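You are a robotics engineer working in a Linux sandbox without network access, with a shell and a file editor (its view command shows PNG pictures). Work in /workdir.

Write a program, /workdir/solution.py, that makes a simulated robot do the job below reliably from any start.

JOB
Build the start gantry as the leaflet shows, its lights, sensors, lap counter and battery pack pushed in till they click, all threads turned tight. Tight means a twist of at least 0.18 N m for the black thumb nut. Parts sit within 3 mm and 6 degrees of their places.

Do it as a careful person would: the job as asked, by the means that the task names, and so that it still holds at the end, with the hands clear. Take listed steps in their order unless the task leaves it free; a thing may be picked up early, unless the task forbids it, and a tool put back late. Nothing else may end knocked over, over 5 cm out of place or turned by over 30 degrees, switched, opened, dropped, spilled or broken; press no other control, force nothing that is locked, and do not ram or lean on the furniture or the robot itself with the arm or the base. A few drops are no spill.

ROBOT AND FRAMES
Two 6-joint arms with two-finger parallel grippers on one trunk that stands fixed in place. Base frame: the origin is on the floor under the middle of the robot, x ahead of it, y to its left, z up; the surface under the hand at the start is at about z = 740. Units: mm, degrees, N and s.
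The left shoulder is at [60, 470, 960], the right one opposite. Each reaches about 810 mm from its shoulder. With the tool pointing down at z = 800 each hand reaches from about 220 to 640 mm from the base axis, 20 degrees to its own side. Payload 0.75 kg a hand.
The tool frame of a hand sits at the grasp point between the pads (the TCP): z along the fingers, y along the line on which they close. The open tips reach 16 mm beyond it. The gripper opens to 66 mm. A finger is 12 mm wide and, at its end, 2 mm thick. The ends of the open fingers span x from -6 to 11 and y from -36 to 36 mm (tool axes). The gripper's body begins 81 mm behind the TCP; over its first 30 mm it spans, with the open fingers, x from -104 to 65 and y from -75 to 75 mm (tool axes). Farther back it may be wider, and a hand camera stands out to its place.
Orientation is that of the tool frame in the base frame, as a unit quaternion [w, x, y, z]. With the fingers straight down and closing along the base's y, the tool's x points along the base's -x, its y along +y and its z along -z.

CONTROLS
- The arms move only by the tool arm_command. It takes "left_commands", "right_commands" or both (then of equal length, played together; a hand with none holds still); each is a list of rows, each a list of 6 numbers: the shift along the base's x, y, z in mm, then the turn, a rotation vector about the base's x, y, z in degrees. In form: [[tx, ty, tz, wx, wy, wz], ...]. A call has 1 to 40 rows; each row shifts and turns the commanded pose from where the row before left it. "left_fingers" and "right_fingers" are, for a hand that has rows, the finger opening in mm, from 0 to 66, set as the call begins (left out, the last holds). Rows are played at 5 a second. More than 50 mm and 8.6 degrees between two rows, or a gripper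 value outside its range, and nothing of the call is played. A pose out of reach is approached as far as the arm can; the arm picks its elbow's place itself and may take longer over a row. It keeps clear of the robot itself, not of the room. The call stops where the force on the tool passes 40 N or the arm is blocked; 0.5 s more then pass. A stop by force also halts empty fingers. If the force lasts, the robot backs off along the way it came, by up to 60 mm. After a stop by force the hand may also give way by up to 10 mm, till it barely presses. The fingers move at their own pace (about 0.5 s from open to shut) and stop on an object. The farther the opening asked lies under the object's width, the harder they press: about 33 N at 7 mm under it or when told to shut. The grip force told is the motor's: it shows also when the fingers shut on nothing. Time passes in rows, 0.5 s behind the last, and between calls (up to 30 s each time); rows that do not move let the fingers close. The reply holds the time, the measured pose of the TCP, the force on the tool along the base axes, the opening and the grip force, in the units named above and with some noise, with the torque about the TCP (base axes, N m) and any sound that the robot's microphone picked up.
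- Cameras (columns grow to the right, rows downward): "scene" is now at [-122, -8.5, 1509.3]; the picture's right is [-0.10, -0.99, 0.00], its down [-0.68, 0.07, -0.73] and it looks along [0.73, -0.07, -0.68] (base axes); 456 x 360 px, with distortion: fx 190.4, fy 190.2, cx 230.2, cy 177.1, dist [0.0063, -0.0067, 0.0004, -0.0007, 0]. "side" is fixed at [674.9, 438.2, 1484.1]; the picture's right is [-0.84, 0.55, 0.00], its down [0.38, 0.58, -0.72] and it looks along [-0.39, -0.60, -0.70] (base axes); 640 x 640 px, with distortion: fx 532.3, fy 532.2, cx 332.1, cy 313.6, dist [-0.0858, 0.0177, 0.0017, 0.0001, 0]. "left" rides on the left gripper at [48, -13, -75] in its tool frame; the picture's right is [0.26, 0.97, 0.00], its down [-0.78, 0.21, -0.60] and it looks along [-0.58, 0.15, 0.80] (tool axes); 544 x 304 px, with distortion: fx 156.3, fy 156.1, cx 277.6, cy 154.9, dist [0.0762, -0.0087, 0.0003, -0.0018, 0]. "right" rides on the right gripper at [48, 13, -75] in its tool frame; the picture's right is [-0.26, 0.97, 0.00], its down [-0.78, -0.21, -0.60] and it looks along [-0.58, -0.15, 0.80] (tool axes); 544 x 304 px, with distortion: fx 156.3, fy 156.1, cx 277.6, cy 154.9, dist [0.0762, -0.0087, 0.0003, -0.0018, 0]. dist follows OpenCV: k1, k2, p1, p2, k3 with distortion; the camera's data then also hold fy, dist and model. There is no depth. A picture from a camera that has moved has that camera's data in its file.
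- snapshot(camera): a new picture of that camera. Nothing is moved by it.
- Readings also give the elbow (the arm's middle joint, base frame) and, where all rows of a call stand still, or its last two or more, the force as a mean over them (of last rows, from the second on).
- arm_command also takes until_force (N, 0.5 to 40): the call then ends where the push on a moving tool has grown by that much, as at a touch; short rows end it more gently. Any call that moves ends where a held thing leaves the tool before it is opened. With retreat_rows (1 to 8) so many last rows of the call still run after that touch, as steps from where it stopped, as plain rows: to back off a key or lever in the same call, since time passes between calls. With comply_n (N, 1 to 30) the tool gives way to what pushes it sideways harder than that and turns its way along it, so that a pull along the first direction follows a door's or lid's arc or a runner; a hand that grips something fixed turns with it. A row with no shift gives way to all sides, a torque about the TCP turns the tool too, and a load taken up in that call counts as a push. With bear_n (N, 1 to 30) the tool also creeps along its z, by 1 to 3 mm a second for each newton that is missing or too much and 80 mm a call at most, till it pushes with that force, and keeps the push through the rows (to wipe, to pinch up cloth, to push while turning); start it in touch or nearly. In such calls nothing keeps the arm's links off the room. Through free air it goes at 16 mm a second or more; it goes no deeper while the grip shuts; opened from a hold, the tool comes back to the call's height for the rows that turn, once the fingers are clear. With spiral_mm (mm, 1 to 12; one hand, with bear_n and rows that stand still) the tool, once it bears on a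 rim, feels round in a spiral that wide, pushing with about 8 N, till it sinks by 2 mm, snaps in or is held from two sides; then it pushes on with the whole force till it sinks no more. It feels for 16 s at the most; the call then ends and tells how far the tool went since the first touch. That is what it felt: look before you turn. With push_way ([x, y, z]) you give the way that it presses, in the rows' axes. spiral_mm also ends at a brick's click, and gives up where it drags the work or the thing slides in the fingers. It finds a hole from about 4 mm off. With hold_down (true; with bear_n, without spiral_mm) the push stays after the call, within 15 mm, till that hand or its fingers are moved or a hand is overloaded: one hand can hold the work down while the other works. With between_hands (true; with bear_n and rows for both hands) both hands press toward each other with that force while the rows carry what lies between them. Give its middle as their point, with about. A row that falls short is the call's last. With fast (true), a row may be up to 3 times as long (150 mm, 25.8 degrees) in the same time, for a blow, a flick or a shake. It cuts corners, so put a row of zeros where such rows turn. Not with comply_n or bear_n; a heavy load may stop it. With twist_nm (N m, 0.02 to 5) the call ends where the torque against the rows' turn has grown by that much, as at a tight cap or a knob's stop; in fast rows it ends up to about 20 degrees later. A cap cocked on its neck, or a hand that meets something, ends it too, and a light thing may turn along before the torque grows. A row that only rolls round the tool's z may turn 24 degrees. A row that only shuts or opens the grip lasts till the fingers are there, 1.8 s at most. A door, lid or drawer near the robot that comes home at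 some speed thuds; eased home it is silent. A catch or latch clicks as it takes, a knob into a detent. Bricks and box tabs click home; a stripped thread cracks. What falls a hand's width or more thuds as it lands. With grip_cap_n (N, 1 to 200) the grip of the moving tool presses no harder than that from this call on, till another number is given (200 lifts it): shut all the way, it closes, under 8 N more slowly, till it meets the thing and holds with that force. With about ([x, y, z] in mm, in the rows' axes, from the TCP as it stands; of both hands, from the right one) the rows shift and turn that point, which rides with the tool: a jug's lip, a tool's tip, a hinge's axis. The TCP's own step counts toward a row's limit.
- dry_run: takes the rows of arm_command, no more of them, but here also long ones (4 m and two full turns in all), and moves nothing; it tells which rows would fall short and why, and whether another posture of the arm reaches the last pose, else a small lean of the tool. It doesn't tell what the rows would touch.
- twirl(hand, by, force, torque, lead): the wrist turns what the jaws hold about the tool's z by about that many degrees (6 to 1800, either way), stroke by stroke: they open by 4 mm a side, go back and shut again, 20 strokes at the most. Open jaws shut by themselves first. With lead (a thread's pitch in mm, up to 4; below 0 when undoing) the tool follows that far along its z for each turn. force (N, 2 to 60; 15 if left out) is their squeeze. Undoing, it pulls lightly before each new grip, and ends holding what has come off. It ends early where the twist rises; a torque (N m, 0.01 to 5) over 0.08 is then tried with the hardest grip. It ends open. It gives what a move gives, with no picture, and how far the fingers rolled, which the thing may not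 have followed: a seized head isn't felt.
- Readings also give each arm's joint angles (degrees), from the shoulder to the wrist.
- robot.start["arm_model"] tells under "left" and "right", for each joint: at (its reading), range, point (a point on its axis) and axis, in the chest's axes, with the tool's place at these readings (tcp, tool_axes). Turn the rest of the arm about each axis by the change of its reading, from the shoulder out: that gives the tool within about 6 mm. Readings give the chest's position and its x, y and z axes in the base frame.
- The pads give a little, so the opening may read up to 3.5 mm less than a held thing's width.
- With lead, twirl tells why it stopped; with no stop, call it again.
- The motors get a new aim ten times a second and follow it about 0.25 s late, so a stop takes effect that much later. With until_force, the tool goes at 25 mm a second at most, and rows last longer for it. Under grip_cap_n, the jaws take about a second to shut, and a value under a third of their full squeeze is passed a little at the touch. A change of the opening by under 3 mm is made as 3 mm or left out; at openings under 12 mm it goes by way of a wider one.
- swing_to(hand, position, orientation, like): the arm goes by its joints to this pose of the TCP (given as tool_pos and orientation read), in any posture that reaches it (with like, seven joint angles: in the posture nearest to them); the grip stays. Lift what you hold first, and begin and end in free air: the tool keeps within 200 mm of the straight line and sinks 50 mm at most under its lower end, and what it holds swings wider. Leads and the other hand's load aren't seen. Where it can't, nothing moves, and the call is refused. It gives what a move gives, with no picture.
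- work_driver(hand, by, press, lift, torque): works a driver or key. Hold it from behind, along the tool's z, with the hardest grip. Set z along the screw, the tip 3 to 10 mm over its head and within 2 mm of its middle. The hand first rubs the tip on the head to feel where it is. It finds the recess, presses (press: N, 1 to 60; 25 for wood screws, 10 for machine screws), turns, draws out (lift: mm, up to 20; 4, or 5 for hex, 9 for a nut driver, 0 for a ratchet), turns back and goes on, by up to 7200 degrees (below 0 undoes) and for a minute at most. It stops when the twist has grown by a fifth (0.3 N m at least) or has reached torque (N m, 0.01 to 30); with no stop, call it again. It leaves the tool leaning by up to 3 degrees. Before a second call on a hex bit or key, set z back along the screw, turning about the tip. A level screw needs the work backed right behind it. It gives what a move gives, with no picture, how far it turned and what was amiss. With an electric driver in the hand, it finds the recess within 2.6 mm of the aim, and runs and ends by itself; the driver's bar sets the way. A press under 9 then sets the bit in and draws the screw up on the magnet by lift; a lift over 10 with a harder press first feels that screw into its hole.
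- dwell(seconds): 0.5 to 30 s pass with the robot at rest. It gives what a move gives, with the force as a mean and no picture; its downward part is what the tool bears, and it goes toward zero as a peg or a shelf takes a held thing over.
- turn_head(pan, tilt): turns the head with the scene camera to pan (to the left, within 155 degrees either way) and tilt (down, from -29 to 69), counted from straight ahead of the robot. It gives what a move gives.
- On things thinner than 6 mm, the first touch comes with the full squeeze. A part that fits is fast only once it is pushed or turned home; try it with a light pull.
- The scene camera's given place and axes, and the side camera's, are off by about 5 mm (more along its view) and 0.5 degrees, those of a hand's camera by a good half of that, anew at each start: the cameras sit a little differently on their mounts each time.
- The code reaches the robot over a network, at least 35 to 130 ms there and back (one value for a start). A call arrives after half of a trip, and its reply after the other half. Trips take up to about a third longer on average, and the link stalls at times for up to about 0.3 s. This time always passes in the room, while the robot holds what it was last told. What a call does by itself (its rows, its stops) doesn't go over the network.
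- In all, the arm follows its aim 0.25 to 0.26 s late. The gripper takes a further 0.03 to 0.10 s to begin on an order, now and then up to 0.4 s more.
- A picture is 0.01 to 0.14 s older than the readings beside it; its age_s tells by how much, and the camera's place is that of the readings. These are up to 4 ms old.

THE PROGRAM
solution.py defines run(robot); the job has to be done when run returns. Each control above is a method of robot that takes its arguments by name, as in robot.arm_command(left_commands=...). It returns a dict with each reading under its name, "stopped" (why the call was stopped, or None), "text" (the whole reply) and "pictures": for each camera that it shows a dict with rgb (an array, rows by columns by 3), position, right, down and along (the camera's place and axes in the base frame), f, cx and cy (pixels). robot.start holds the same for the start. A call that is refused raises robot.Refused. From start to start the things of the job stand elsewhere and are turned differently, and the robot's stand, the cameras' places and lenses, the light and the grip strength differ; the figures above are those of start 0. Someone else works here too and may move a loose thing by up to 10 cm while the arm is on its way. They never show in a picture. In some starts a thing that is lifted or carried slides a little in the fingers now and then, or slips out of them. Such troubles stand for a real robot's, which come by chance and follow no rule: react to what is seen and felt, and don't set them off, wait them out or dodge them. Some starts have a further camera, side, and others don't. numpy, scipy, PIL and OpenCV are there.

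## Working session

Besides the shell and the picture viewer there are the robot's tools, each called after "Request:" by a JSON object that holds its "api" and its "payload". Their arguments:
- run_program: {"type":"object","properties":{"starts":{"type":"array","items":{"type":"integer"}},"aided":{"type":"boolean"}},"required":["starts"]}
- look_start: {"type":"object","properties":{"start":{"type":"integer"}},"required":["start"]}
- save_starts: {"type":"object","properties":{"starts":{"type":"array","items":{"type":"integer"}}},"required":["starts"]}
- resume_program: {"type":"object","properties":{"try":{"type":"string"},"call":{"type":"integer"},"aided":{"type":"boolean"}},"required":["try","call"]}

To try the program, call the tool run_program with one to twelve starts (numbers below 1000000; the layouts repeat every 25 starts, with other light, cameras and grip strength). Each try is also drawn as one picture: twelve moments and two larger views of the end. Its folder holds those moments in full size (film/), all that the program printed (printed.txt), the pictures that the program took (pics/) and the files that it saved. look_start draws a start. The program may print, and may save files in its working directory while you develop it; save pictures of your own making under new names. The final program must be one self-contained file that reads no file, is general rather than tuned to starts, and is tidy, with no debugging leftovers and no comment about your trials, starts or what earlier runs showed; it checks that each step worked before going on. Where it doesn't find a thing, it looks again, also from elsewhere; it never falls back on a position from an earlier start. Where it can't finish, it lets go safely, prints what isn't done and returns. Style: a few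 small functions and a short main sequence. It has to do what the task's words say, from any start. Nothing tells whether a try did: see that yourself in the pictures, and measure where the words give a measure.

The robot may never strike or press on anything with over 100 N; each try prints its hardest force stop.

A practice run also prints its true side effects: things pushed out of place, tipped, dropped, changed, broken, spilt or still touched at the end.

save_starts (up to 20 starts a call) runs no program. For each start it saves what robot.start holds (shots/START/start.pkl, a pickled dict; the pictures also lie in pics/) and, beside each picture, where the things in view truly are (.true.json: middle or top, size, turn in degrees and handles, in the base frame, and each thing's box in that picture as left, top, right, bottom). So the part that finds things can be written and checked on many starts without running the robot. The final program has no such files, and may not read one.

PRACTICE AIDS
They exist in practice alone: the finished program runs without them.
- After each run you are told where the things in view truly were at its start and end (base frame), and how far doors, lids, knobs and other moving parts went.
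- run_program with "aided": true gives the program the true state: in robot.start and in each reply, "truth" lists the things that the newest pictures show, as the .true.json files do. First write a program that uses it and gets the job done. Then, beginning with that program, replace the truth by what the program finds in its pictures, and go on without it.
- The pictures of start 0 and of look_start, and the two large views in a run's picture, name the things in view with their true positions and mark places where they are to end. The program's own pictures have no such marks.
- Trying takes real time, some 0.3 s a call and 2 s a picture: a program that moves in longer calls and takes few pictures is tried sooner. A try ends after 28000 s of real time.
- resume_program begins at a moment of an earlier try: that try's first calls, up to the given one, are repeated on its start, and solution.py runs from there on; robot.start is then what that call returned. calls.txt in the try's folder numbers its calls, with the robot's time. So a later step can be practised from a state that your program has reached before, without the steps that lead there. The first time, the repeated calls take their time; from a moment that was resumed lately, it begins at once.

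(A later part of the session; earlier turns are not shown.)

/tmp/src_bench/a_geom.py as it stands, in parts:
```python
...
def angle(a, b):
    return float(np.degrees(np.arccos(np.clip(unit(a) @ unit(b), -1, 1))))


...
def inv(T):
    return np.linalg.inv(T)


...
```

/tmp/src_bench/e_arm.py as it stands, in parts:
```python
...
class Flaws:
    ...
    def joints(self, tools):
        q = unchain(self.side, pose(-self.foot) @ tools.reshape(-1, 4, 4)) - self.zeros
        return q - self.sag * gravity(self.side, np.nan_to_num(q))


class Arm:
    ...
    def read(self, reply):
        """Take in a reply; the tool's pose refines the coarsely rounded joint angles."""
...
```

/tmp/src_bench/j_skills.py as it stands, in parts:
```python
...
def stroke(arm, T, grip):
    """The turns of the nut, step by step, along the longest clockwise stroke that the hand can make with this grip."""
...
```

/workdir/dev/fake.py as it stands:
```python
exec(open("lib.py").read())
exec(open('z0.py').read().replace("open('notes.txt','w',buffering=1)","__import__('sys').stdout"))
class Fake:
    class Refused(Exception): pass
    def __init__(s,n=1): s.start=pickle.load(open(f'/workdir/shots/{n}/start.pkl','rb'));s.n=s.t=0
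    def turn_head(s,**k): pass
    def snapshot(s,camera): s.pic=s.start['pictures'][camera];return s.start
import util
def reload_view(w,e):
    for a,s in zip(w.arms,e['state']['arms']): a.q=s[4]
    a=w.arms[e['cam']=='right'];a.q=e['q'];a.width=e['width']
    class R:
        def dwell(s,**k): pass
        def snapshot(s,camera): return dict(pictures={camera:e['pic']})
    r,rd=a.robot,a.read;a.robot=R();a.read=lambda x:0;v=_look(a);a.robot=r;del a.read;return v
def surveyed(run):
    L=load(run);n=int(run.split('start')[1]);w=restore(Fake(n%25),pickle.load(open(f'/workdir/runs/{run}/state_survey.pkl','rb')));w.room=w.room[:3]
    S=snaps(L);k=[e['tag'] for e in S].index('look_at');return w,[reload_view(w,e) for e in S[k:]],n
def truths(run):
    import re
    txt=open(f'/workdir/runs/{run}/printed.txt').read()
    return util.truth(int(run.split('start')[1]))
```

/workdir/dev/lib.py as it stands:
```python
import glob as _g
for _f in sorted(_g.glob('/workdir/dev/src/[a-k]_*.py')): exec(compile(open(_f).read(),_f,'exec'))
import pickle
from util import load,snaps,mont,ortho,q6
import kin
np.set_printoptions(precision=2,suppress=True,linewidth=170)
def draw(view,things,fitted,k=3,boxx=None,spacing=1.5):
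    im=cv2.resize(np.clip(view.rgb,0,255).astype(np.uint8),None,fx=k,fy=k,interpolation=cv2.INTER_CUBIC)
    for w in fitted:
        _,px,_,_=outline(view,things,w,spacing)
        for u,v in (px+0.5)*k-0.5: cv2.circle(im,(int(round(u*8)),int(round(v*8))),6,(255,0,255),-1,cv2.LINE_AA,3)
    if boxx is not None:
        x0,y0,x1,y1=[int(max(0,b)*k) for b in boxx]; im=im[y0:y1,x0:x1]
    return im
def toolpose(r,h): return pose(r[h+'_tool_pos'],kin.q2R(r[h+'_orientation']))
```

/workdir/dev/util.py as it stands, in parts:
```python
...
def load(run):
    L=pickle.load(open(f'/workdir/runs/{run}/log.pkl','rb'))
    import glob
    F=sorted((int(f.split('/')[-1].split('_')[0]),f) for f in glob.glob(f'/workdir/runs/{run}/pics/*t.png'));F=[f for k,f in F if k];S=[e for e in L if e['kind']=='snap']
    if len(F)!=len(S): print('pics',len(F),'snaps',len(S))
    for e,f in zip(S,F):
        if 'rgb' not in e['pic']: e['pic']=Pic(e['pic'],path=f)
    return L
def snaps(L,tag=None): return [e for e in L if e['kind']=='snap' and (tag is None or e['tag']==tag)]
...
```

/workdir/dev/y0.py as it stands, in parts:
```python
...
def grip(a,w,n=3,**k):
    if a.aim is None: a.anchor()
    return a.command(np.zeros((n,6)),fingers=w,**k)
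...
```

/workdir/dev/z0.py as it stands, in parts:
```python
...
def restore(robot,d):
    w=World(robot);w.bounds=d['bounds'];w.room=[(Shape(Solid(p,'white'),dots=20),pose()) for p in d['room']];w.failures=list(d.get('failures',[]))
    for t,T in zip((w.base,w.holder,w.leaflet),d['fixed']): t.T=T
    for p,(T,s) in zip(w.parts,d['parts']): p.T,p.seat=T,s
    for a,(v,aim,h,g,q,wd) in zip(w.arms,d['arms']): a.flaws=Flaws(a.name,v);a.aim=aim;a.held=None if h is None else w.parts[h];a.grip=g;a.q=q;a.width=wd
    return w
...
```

View /workdir/v/a.png

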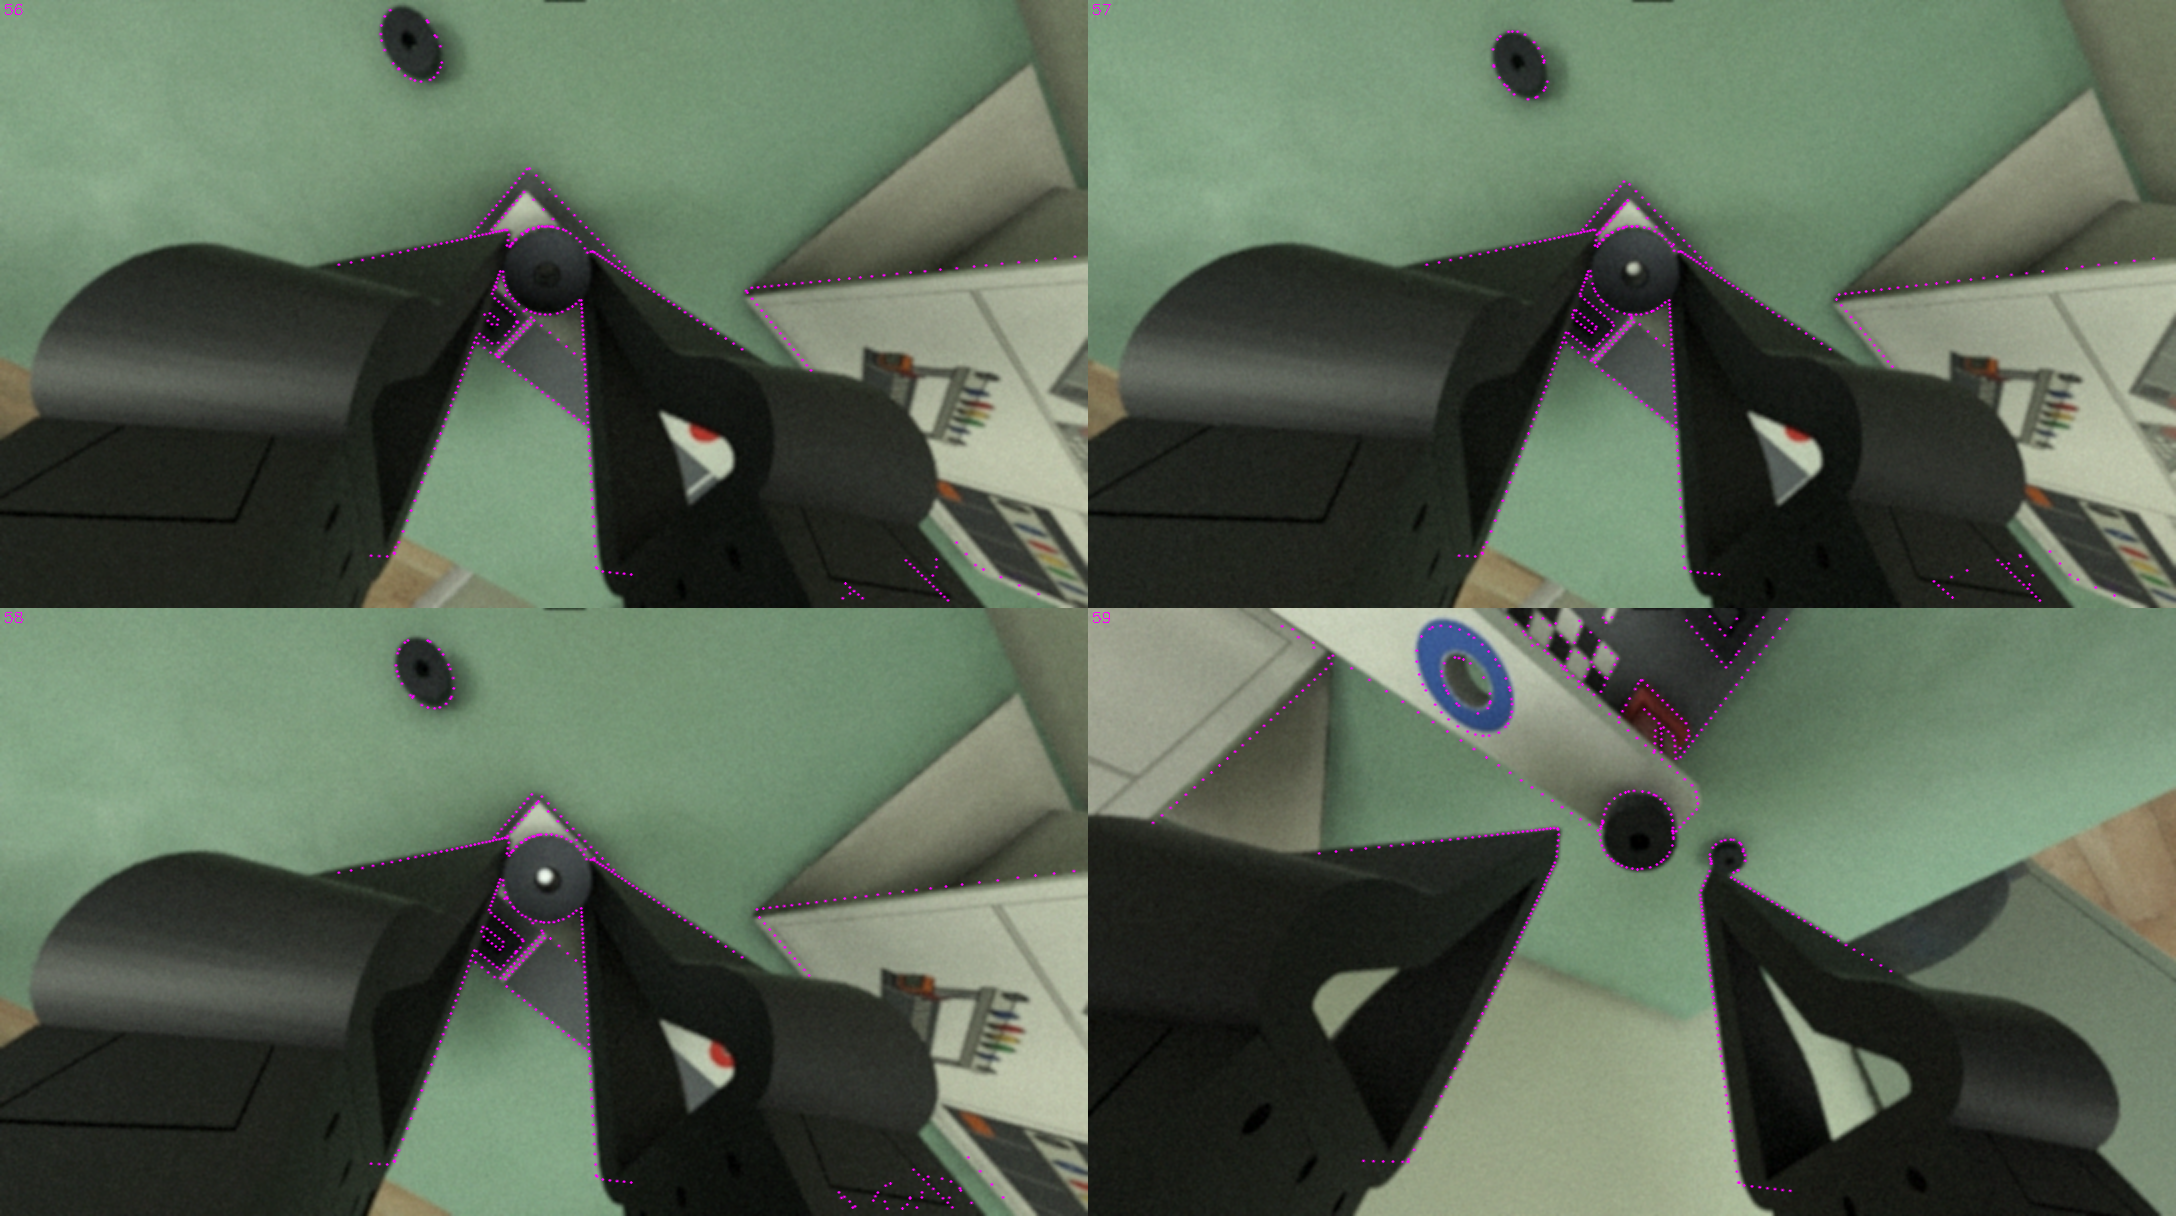

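```bash
cd /workdir/dev; cat > t77.py <<'E'
exec(open("fake.py").read())
for run,i,j in[('033_start304',48,51),('033_start308',83,86)]:
    S=snaps(load(run));e=S[i];w=restore(Fake(4),e['state']);a=w.arms[e['cam']=='right'];seat=e['seat'];print([ (k,S[k]['tag']) for k in range(i-1,j+2)])
    turns=stroke(a,w.base.T@seat,a.grip);print(a.flaws.joints(w.base.T@seat@turns@inv(a.grip))[::3].round(), angle(a.grip[2,:3],-Z))
    a.grip=S[j+1]['state']['arms'][e['cam']=='right'][3];print(a.flaws.joints(w.base.T@seat@turns@inv(a.grip))[::3].round(), angle(a.grip[2,:3],-Z))
E
python t77.py; grep -h "first stroke" ../runs/0{24,26,27,33}_*/notes.txt | sort | uniq -c | sort -k4n | tr '\n' ';';  grep -h "^tighten" ../runs/0{24,26,27,33}_*/notes.txt | sort | uniq -c | tr '\n' ';'
```

```text
[(47, 'pick'), (48, 'take_aim'), (49, 'take_aim'), (50, 'take_aim'), (51, 'take_aim'), (52, 'take_aim')]
[[ 43.  35.  77.   3.  53. 155.]
 [ 41.  37.  73.   9.  58. 128.]
 [ 40.  41.  67.  12.  66. 104.]
 [ 39.  46.  57.  13.  76.  83.]
 [ 39.  52.  45.  12.  87.  63.]] 14.81523626193062
[[ 43.  32.  85.   7.  42. 151.]
 [ 39.  35.  80.  17.  50. 121.]
 [ 37.  40.  71.  20.  62.  98.]
 [ 37.  47.  58.  20.  76.  78.]
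 [ 37.  55.  41.  17.  91.  61.]] 21.366481828683526
[(82, 'pick'), (83, 'take_aim'), (84, 'take_aim'), (85, 'take_aim'), (86, 'take_aim'), (87, 'take_aim')]
[[  33.   29.   89.   -9.   48. -161.]
 [  35.   30.   85.  -16.   53. -133.]
 [  37.   34.   80.  -19.   61. -108.]
 [  38.   38.   72.  -19.   70.  -87.]
 [  37.   43.   64.  -18.   79.  -67.]
 [  36.   47.   55.  -14.   88.  -47.]
 [  34.   51.   48.  -10.   94.  -28.]
 [  32.   53.   44.   -5.   98.   -8.]
 [  30.   53.   45.    0.   97.   13.]
 [  28.   50.   50.    5.   92.   33.]
 [  26.   46.   58.    9.   85.   52.]
 [  25.   41.   67.   11.   76.   72.]
 [  25.   36.   75.   12.   67.   92.]] 14.953088759371347
[[  34.   26.   96.  -15.   38. -156.]
 [  38.   28.   91.  -24.   47. -125.]
 [  40.   33.   83.  -27.   58. -101.]
 [  40.   39.   72.  -26.   71.  -82.]
 [  39.   45.   60.  -23.   84.  -64.]
 [  38.   53.   46.  -19.   96.  -47.]
 [  35.   60.   33.  -13.  107.  -28.]
 [  32.   65.   21.   -6.  115.   -8.]
 [  29.   63.   25.    2.  112.   13.]
 [  26.   57.   39.    9.  103.   33.]
 [  24.   49.   52.   14.   91.   51.]
 [  23.   42.   65.   18.   79.   68.]
 [  22.   36.   77.   20.   66.   86.]] 21.798844267427523
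      2   first stroke 6;      8   first stroke 7;      4   first stroke 8;      2   first stroke 9;      6   first stroke 13;     11   first stroke 14;      6   first stroke 15;      1   first stroke 16;      1   first stroke 17;      2   first stroke 23;      1   first stroke 31;     48   first stroke 38;     32 tighten left 0.00 38;      1 tighten left 10.00 16;      1 tighten left 10.00 17;      2 tighten left 10.00 18;      2 tighten left 10.00 20;      1 tighten left 20.00 10;      7 tighten left 20.00 11;      1 tighten left 20.00 12;     12 tighten left 20.00 13;     57 tighten right 0.00 38;
```

```bash
cd /workdir/dev; wc -l src/*; cat build.sh; cat src/j_skills.py
```

```text
   78 src/a_geom.py
  113 src/b_shapes.py
  111 src/c_models.py
  262 src/d_vision.py
  177 src/e_arm.py
  204 src/f_world.py
  134 src/g_look.py
  223 src/h_find.py
  123 src/i_plan.py
  410 src/j_skills.py
  131 src/k_main.py
 1966 total
#!/bin/bash
# build.sh [experiment files...]
cd /workdir/dev; cat src/[a-k]_*.py "$@" > ../solution.py; python -m py_compile ../solution.py


# ---------------------------------------------------------------- fine moves

def joints_for(arm, tools):
    path = arm.flaws.joints(tools)
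    if not np.isfinite(path).all():
        raise Trouble('a place is out of reach')
    return path


def approach(arm, tool, height):
    """Take the tool to that height over a pose; where that fails, the pose is avoided from then on."""
    take_turn(arm)
    try:
        travel(arm, raised(arm, tool, height))
    except Stopped:
        arm.world.failures.append(tool)
        raise
    arm.relax()


def settle(arm, tool, leeway=1):
    """Bring the tool to a pose from above, each joint with a run-up that makes its friction known, and trim off the miss."""
    shares = np.array([1, 1, 1, 0.75, 0.5, 0.3, 0.15, 0, 0])[:, None]
    path = joints_for(arm, raised(arm, tool, 11 * shares))
    arm.way = np.where(path[-1] - path[0] > -0.05, 1, -1)
    path -= shares * arm.way * np.maximum(0.35 - np.abs(path[-1] - path[0]), 0)
    for attempt in (1, 2, 3):
        arm.play(arm.eased(path, np.outer(np.sign(np.arange(len(path)) - 1.5), arm.way)))
        miss = difference(tool, arm.tool)
        NOTE('    settle', miss)
        trim = arm.trim + (path[-1] - arm.q) / (arm.trims + 1.15)
        arm.trim, arm.trims = trim / max(np.abs(trim).max() / 2, 1), min(arm.trims + 1, 2)
        if (np.abs(miss) / [0.5, 0.5, 1.5, 0.6, 0.6, 0.4]).max() < attempt * leeway:
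            break


def sink(arm, start, end):
    """Go on from a settled pose to a lower one."""
    step = difference(end, start)
    count = int(np.linalg.norm(step[:3]) / 2.5) + 1
    path = joints_for(arm, nudged(start, np.outer(np.r_[np.arange(1, count + 1) / count, 1], step)))
    arm.play(arm.eased(path, arm.way))


def wiggle(arm, tool):
    """Take the held part round a pose in a small spiral, twisting it to and fro, and come back to the pose."""
    phases = np.radians(np.arange(0, 810, 45))
    sizes = np.r_[np.linspace(1, 2.4, len(phases) - 2), 1, 0]
    steps = np.outer(np.cos(phases), [1, 0, 0, 0, 0, 0]) + np.outer(np.sin(phases), [0, 1, 0, 0, 0, 0])
    steps[:, 5] = min(25 / arm.held.shape.radius, 0.9) * (len(arm.held.sort.spins) <= 4) * np.sin(1.5 * phases)
    path = joints_for(arm, nudged(tool, sizes[:, None] * steps))
    ways = np.sign(np.diff(path, axis=0, prepend=path[-1:]))
    ways[:, 1], ways[-1] = arm.way[1], arm.way
    arm.play(arm.eased(path, ways))
    NOTE('  wiggled', difference(arm.tool, tool), arm.force)


def best_spin(arm, part, T, grip, width):
    """Of the poses that look like T, the one in which the part is best reached with this grip."""
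    poses = T @ part.sort.spins
    return poses[effort(arm, shifted(poses, Z) @ inv(grip), width + SLACK, arm.world.obstacles(part)).argmin()]


# ---------------------------------------------------------------- taking and setting down

def pick(arm, part, grip, width):
    """Take the part with that grip, after a last look at it."""
    world, sort = arm.world, part.sort
    part.T = best_spin(arm, part, part.T, grip, width)
    take_turn(arm)
    arm.fingers(min(width + 24, 66), 1)
    approach(arm, part.T @ inv(grip), 45)
    view = look(arm)
    view.explain(seen_by(view, world.things(part)) + view.fingers)
    T, agreement = polish(world, part, part.T, [view], 2.5)
    quality = appraise(world, part, [(T, agreement)], [view])[0]
    T = min(T @ sort.spins, key=lambda spun: np.abs(spun - part.T)[:3, :3].sum())
    NOTE('pick', sort.name, arm.name, 'lean', angle((T @ inv(grip))[:3, 2], -Z), agreement, quality, difference(T @ pose(part.shape.middle), part.T @ pose(part.shape.middle)))
    if quality < max(0.65 - 0.12 * part.losses, 0.25):
        raise Lost(part)
    part.T, tool = T, T @ inv(grip)
    world.failures.append(tool)
    arm.fingers(width + SLACK, 1)
    stages = raised(arm, tool, np.array([[24], [12], [0]]))
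    settle(arm, stages[0])
    for start, end in zip(stages, stages[1:]):
        sink(arm, start, end)
        NOTE('  miss', difference(end, arm.tool))
        if np.linalg.norm(difference(end, arm.tool)[:3]) > 6.5:
            raise Lost(part)
    arm.fingers(0, 5)
    NOTE('  width', arm.width, width)
    if abs(arm.width + 1 - width) > 3.5:
        arm.fingers(width + SLACK)
        raise Lost(part)
    world.failures.pop()
    arm.held, arm.grip = part, pinched(inv(arm.tool) @ part.T, grip)
    glide(arm, raised(arm, arm.tool, 45), 8)


def pinched(found, planned):
    """The grip that results when the fingers square up and centre a part that they found at that pose."""
    turn = align(found[:3, :3] @ planned[1, :3].round(), Y)
    held = inv(planned) @ [*(TIPS - 7 * Z), 1]
    return pose((found @ held)[:3] * [1, 0, 1] - turn @ found[:3, :3] @ held[:3], turn @ found[:3, :3])


def check_grip(arm, view):
    """Fit the held part's pose in the hand to the picture. It may have slid, but a big slide has to be plain to see."""
    part, pads = arm.held, arm.tool @ pose(TIPS - 7 * Z)
    held, results = inv(pads) @ arm.tool @ arm.grip, []
    slides = grid(np.arange(-8, 9, 2), 0, np.arange(-8, 11, 2), 0, np.arange(-40, 41, 5), 0).reshape(-1, 6)
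    scores = match(part.shape, pads @ nudged(pose(), slides) @ held, [view], 2)[0]
    likeliest = slides[np.argmax(scores * (1 - np.linalg.norm(slides / [65, 1, 65, 1, 250, 1], axis=1)))]
    for slide in [pose(), nudged(pose(), likeliest), pose(5 * Z), *pose(R=rot(np.outer([-20, -10, 10, 20], Y)))]:
        part.T = pads @ slide @ held
        motion, quality = fit(arm.world, [part], [view], pads, [1.5, 0.4, 1.5, 0.6, 2.5, 0.6], (5, 3, 2))
        T = motion @ part.T
        edges = 1 + len(outline(view, seen_by(view, [(part.shape, T)]) + view.fingers, 0, 2.0)[0])
        if results:
            turn = np.linalg.norm(difference(T, results[0][1])[3:])
            quality = quality * min(edges / results[0][2], 1) ** 0.5 - 0.08 - 0.003 * turn
        results.append((quality, T, edges))
    NOTE('  grip', [round(float(results[0][0]), 2), round(float(max(r[0] for r in results[1:])), 2)], difference(inv(pads) @ max(results, key=lambda result: result[0])[1] @ inv(arm.grip) @ pose(TIPS - 7 * Z), pose()))
    part.quality, part.T, _ = max(results, key=lambda result: result[0])
    arm.grip = inv(arm.tool) @ part.T


def shift_grip(arm):
    """Take the held part, which stands in its seat, a little higher up."""
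    part, T, tool = arm.held, arm.tool @ arm.grip, raised(arm, arm.tool, 3)
    part.T, arm.held = T, None
    arm.fingers(arm.width + 1 + SLACK, 4)
    settle(arm, tool)
    arm.fingers(0, 5)
    arm.held, arm.grip = part, inv(arm.tool) @ T


def let_go(arm, T):
    """Leave the held part at this pose: stop pushing, open the fingers and draw them away."""
    arm.held.T, arm.held = T, None
    arm.relax()
    arm.fingers(arm.width + 1 + SLACK, 4)
    glide(arm, raised(arm, arm.tool, 35), 7)


def set_down(arm, T):
    """Put the held part on the table."""
    T = best_spin(arm, arm.held, T, arm.grip, arm.width)
    approach(arm, T @ inv(arm.grip), 30)
    check_grip(arm, look(arm))
    tool = T @ inv(arm.grip)
    settle(arm, raised(arm, tool, 7), 4)
    sink(arm, raised(arm, tool, 7), raised(arm, tool, -3))
    NOTE('  down', difference(arm.tool, tool))
    if arm.tool[2, 3] > tool[2, 3] + 10:
        arm.world.failures.append(tool)
        raise Trouble(f'the {arm.held.sort.name} does not get down to the table')
    let_go(arm, T)


def put_aside(arm):
    """Put the held part on the handiest free bit of the table."""
    poses, fees = placements(arm.world, arm.held)
    tools = poses[:, None] @ arm.held.sort.spins @ inv(arm.grip)
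    set_down(arm, poses[np.argmin(fees + effort(arm, tools, arm.width + SLACK, arm.world.obstacles(arm.held)).min(1))])


# ---------------------------------------------------------------- putting in

def sight_gantry(arm, view, place):
    """The base's pose as this picture shows it, at its best round that place on it."""
    world = arm.world
    beams = [part for part in world.parts if part.seat is not None and part.sort is BEAMS]
    held = [(arm.held.shape, arm.tool @ arm.grip)] if arm.held else []
    frame = pose(apply(world.base.T, place))
    motion, agreement = fit(world, [world.base] + beams, [view], frame, [4, 4, 2, 0.5, 0.5, 1.5], (7, 4, 2, 2), held)
    NOTE('  gantry', agreement, difference(motion @ frame, frame))
    if agreement < 0.4:
        raise Lost(world.base)
    if beams:
        camera, view.camera = view.camera, inv(motion) @ view.camera
        held = [(shape, inv(motion) @ T) for shape, T in held]
        spread = [1.5, 1.5, 0.3, 0.05, 0.05, 0.4]
        second, agreement = fit(world, beams if place[2] > 70 else [world.base], [view], frame, spread, (3, 2), held)
        NOTE('    then', agreement, difference(second @ frame, frame))
        view.camera, motion = camera, motion @ second
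    base = motion @ world.base.T
    world.move_base(base, place)
    return base


def take_aim(arm, seat):
    """From a new picture: the held part's pose when it is in the seat, and how far above that its foot still is."""
    view = look(arm)
    check_grip(arm, view)
    goal, feet = sight_gantry(arm, view, seat[:3, 3]) @ seat, arm.held.shape.points
    misses = (apply(arm.held.T, feet) - apply(goal, feet))[feet[:, 2] < 0.5]
    NOTE('  aim', misses.mean(0), misses[:, 2].max(), difference(arm.held.T, goal)[3:], arm.force)
    return goal, misses[:, 2].max()


def feel_depth(arm, seat, depth):
    """How far the held nut is from where pictures show it: felt by resting it on the stud, beside its bore."""
    above = shifted(arm.world.base.T @ seat, (depth + 5) * Z + 5 * arm.tool[:3, 1]) @ inv(arm.grip)
    settle(arm, above, 2)
    sink(arm, above, shifted(above, -13 * Z))
    _, gap = take_aim(arm, seat)
    sight = arm.held.middle - (arm.tool @ arm.flaws.mount)[:3, 3]
    NOTE('  depth', depth - gap)
    return sight / sight[2] * np.clip(depth - gap, -4, 4)


def enter(arm, seat, depth):
    """Feel the held part's foot into the seat, which is that deep. Returns the tool's poses: now, and with the part home."""
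    part = arm.held
    approach(arm, arm.world.base.T @ seat @ inv(arm.grip), depth + 25)
    goal, _ = take_aim(arm, seat)
    if part.quality < 0.42 - 0.08 * part.losses:
        put_aside(arm)
        raise Lost(part)
    error = feel_depth(arm, seat, depth) if part.sort is NUTS else 0 * Z
    for offset in [0 * X, 0 * X, *[1.5 * level(azimuth) for azimuth in (0, 180, 90, 270)]]:
        settle(arm, shifted(goal, (depth + 4) * Z + offset - error) @ inv(arm.grip), 1.5)
        goal, _ = take_aim(arm, seat)
        above = shifted(goal, (depth + 4) * Z + offset - error) @ inv(arm.grip)
        if np.abs(difference(above, arm.tool)[[0, 1, 5]] / [1, 1, 0.5]).max() > 0.6:
            settle(arm, above)
        probe = shifted(above, -10.5 * Z)
        sink(arm, above, probe)
        NOTE('  probe', difference(arm.tool, probe), arm.force)
        if arm.tool[2, 3] - probe[2, 3] > 2.5 or part.sort is BEAMS:
            wiggle(arm, probe)
        goal, gap = take_aim(arm, seat)
        if gap + error[2] < depth - 2:
            return probe, shifted(goal, -error) @ inv(arm.grip)
    arm.world.failures.append(goal @ inv(arm.grip))
    raise Trouble(f'the {part.sort.name} does not go in')


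def feed(arm, tool, home):
    """Lower the held part from that pose of the tool till it is home, and work it loose where it sticks."""
    start = tool[2, 3] - home[2, 3]
    for height in np.linspace(start, -2, int(max(start, 0) / 6) + 2)[1:]:
        sink(arm, tool, shifted(home, height * Z))
        tool = shifted(home, height * Z)
        NOTE('  feed', height, difference(arm.tool, tool), arm.force)
        if arm.tool[2, 3] - tool[2, 3] > 3.7:
            wiggle(arm, tool)


def push(arm, home):
    """Push the held part straight down, harder and harder, till it clicks or the force is high."""
    q = joints_for(arm, home)
    give = -GIVE * np.degrees(jacobian(arm.side, q[0], (home @ arm.grip)[:3, 3])[2]) / 1000
    for force in range(6, 40, 5):
        if arm.clicked or np.linalg.norm(arm.force) > 34:
            break
        with suppress(Stopped):
            arm.play(arm.eased(q, arm.way) + np.outer([force - 2, force, force], give))
        NOTE('  push', force, difference(arm.tool, home), arm.force)
        if arm.aim is None:
            break


def leave(arm, seat):
    arm.held.seat = seat
    let_go(arm, arm.world.base.T @ seat)


def inspect(arm, part):
    """The pose at which a new picture shows a part that has been put into its seat."""
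    view = look(arm)
    sight_gantry(arm, view, part.seat[:3, 3])
    motion, agreement = fit(arm.world, [part], [view], part.T, [1.5, 1.5, 3, 1.5, 1.5, 1.5])
    NOTE('  left', agreement, difference(motion @ part.T, part.T))
    if agreement < 0.25:
        part.seat = None
        raise Lost(part)
    return motion @ part.T


def drive_in(arm, seat, depth, clicking):
    """Put the held part into the seat till it clicks or, if it has no catch, is seen to be home."""
    seat = inv(arm.world.base.T) @ best_spin(arm, arm.held, arm.world.base.T @ seat, arm.grip, arm.width)
    arm.clicked = False
    tool, home = enter(arm, seat, depth)
    for attempt in range(4):
        feed(arm, tool, home)
        if clicking and (arm.tool[2, 3] - home[2, 3] < depth - 5.5 or attempt > 1):
            push(arm, home)
        if clicking and arm.clicked:
            return leave(arm, seat)
        if clicking:
            arm.relax()
        goal, gap = take_aim(arm, seat)
        if not clicking and gap < 3:
            return leave(arm, seat)
        NOTE('** not home', gap)
        if clicking and gap < 4.5 and attempt == 1:
            shift_grip(arm)
        home = goal @ inv(arm.grip)
        tool = shifted(home, (gap + 1) * Z)
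        sink(arm, arm.tool, tool)
    arm.world.failures.append(home)
    raise Trouble(f'the {arm.held.sort.name} does not go home')


def click_in(arm, seat, depth):
    drive_in(arm, seat, depth, True)


def slide_in(arm, seat, depth):
    """Put in a part that goes home by its weight, and see that it stays there."""
    part = arm.held
    drive_in(arm, seat, depth, False)
    T = inspect(arm, part)
    if T[2, 3] > part.T[2, 3] + 3:
        part.seat, part.T = None, T
        raise Trouble(f'the {part.sort.name} is not home')


# ---------------------------------------------------------------- the nuts

TIGHT = 0.28  # N m on the wrist, its own friction included
ROUND_NUT = 48.0  # the opening at which the fingers turn freely round a nut


def stroke(arm, T, grip):
    """The turns of the nut, step by step, along the longest clockwise stroke that the hand can make with this grip."""
    turns = pose(R=rot(np.outer(np.arange(0, -720, -7.5), Z)))
    q = arm.flaws.joints(T @ turns @ inv(grip))
    things = arm.world.obstacles(*[part for part in arm.world.parts if part.seat is not None])
    free = strain(q) + risk(arm, np.nan_to_num(q), ROUND_NUT, things, 12) < 1.3
    free[1:] &= np.abs(np.diff(q, axis=0)).max(1) < 20
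    lengths = np.zeros(len(free) + 1, int)
    for i in reversed(range(len(free))):
        lengths[i] = free[i] * (lengths[i + 1] + 1)
    return turns[lengths.argmax():][:np.clip(lengths.max(), 1, 38)]


def start_nut(arm, seat, depth):
    """Set the held nut on its stud and turn it on, bearing down lightly, as far as the hand can."""
    turns = stroke(arm, arm.world.base.T @ seat, arm.grip)
    _, home = enter(arm, seat @ turns[0], depth)
    NOTE('  first stroke', len(turns))
    spin(arm, shifted(home, -4.5 * Z) @ arm.grip @ inv(turns[0]) @ turns @ inv(arm.grip))
    leave(arm, shifted(seat, -3 * Z))


def twist(arm):
    """The clockwise torque that the hand exerts."""
    return -arm.moment @ arm.tool[:3, 2]


def spin(arm, tools):
    """Turn the gripped nut along these poses of the tool, a bit at a time. Returns whether it has met resistance."""
    path = joints_for(arm, tools)
    for first in range(0, len(path), 4):
        try:
            arm.follow(path[first:first + 4], twist_nm=0.11)
        except Stopped:
            NOTE('  stopped', first, twist(arm), arm.width, arm.force)
            return True
        NOTE('  turned', first, twist(arm), arm.width, arm.force, difference(arm.tool, tools[:first + 4][-1]))
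        if twist(arm) > 0.16 or arm.width < 23:
            arm.relax()
            return True
    return False


def prove(arm, tools):
    """Turn the gripped nut on in small steps. Returns whether it is tight."""
    path = joints_for(arm, tools[:7])
    for q in (path[1:, None] * [[0.5], [1]] + path[:-1, None] * [[0.5], [0]]).reshape(-1, 6):
        arm.follow(q[None])
        NOTE('  step', twist(arm), arm.width, arm.force)
        if twist(arm) > TIGHT:
            arm.relax()
            return True
    return False


def tighten(world, nut):
    """Turn a nut down its stud, stroke by stroke, till it has proved tight in two fresh grips."""
    grips = [inv(pose(9.5 * Z, aimed(0, lean)) @ pose(8 * Z - TIPS)) for lean in (0, 10, -10, 20, -20, 30, -30, 40, -40)]
    arm, grip, turns = max(((arm, grip, stroke(arm, nut.T, grip)) for arm in world.arms for grip in grips),
                           key=lambda way: len(way[2]) * way[1][2, 2] ** 10)
    NOTE('tighten', arm.name, angle(grip[2, :3], -Z), len(turns))
    take_turn(arm)
    arm.fingers(ROUND_NUT, 1)
    approach(arm, nut.T @ turns[0] @ inv(grip), 25)
    inspect(arm, nut)
    firm = 0
    for _ in range(600 // len(turns) + 10):
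        tools = sight_gantry(arm, look(arm), nut.seat[:3, 3]) @ nut.seat @ turns @ inv(grip)
        settle(arm, tools[0], 3)
        arm.fingers(0, 4)
        if abs(arm.width - 25) > 3:
            arm.fingers(ROUND_NUT)
            raise Trouble('the fingers miss the thumb nut')
        firm = (firm + 1) * (prove if firm else spin)(arm, tools)
        arm.fingers(ROUND_NUT)
        if firm == 3:
            return glide(arm, raised(arm, arm.tool, 35), 7)
        back = joints_for(arm, raised(arm, tools, 11))[::-1]
        arm.follow(back[np.abs(back - arm.q).sum(1).argmin():])
    raise Trouble('the thumb nut does not get tight')
```

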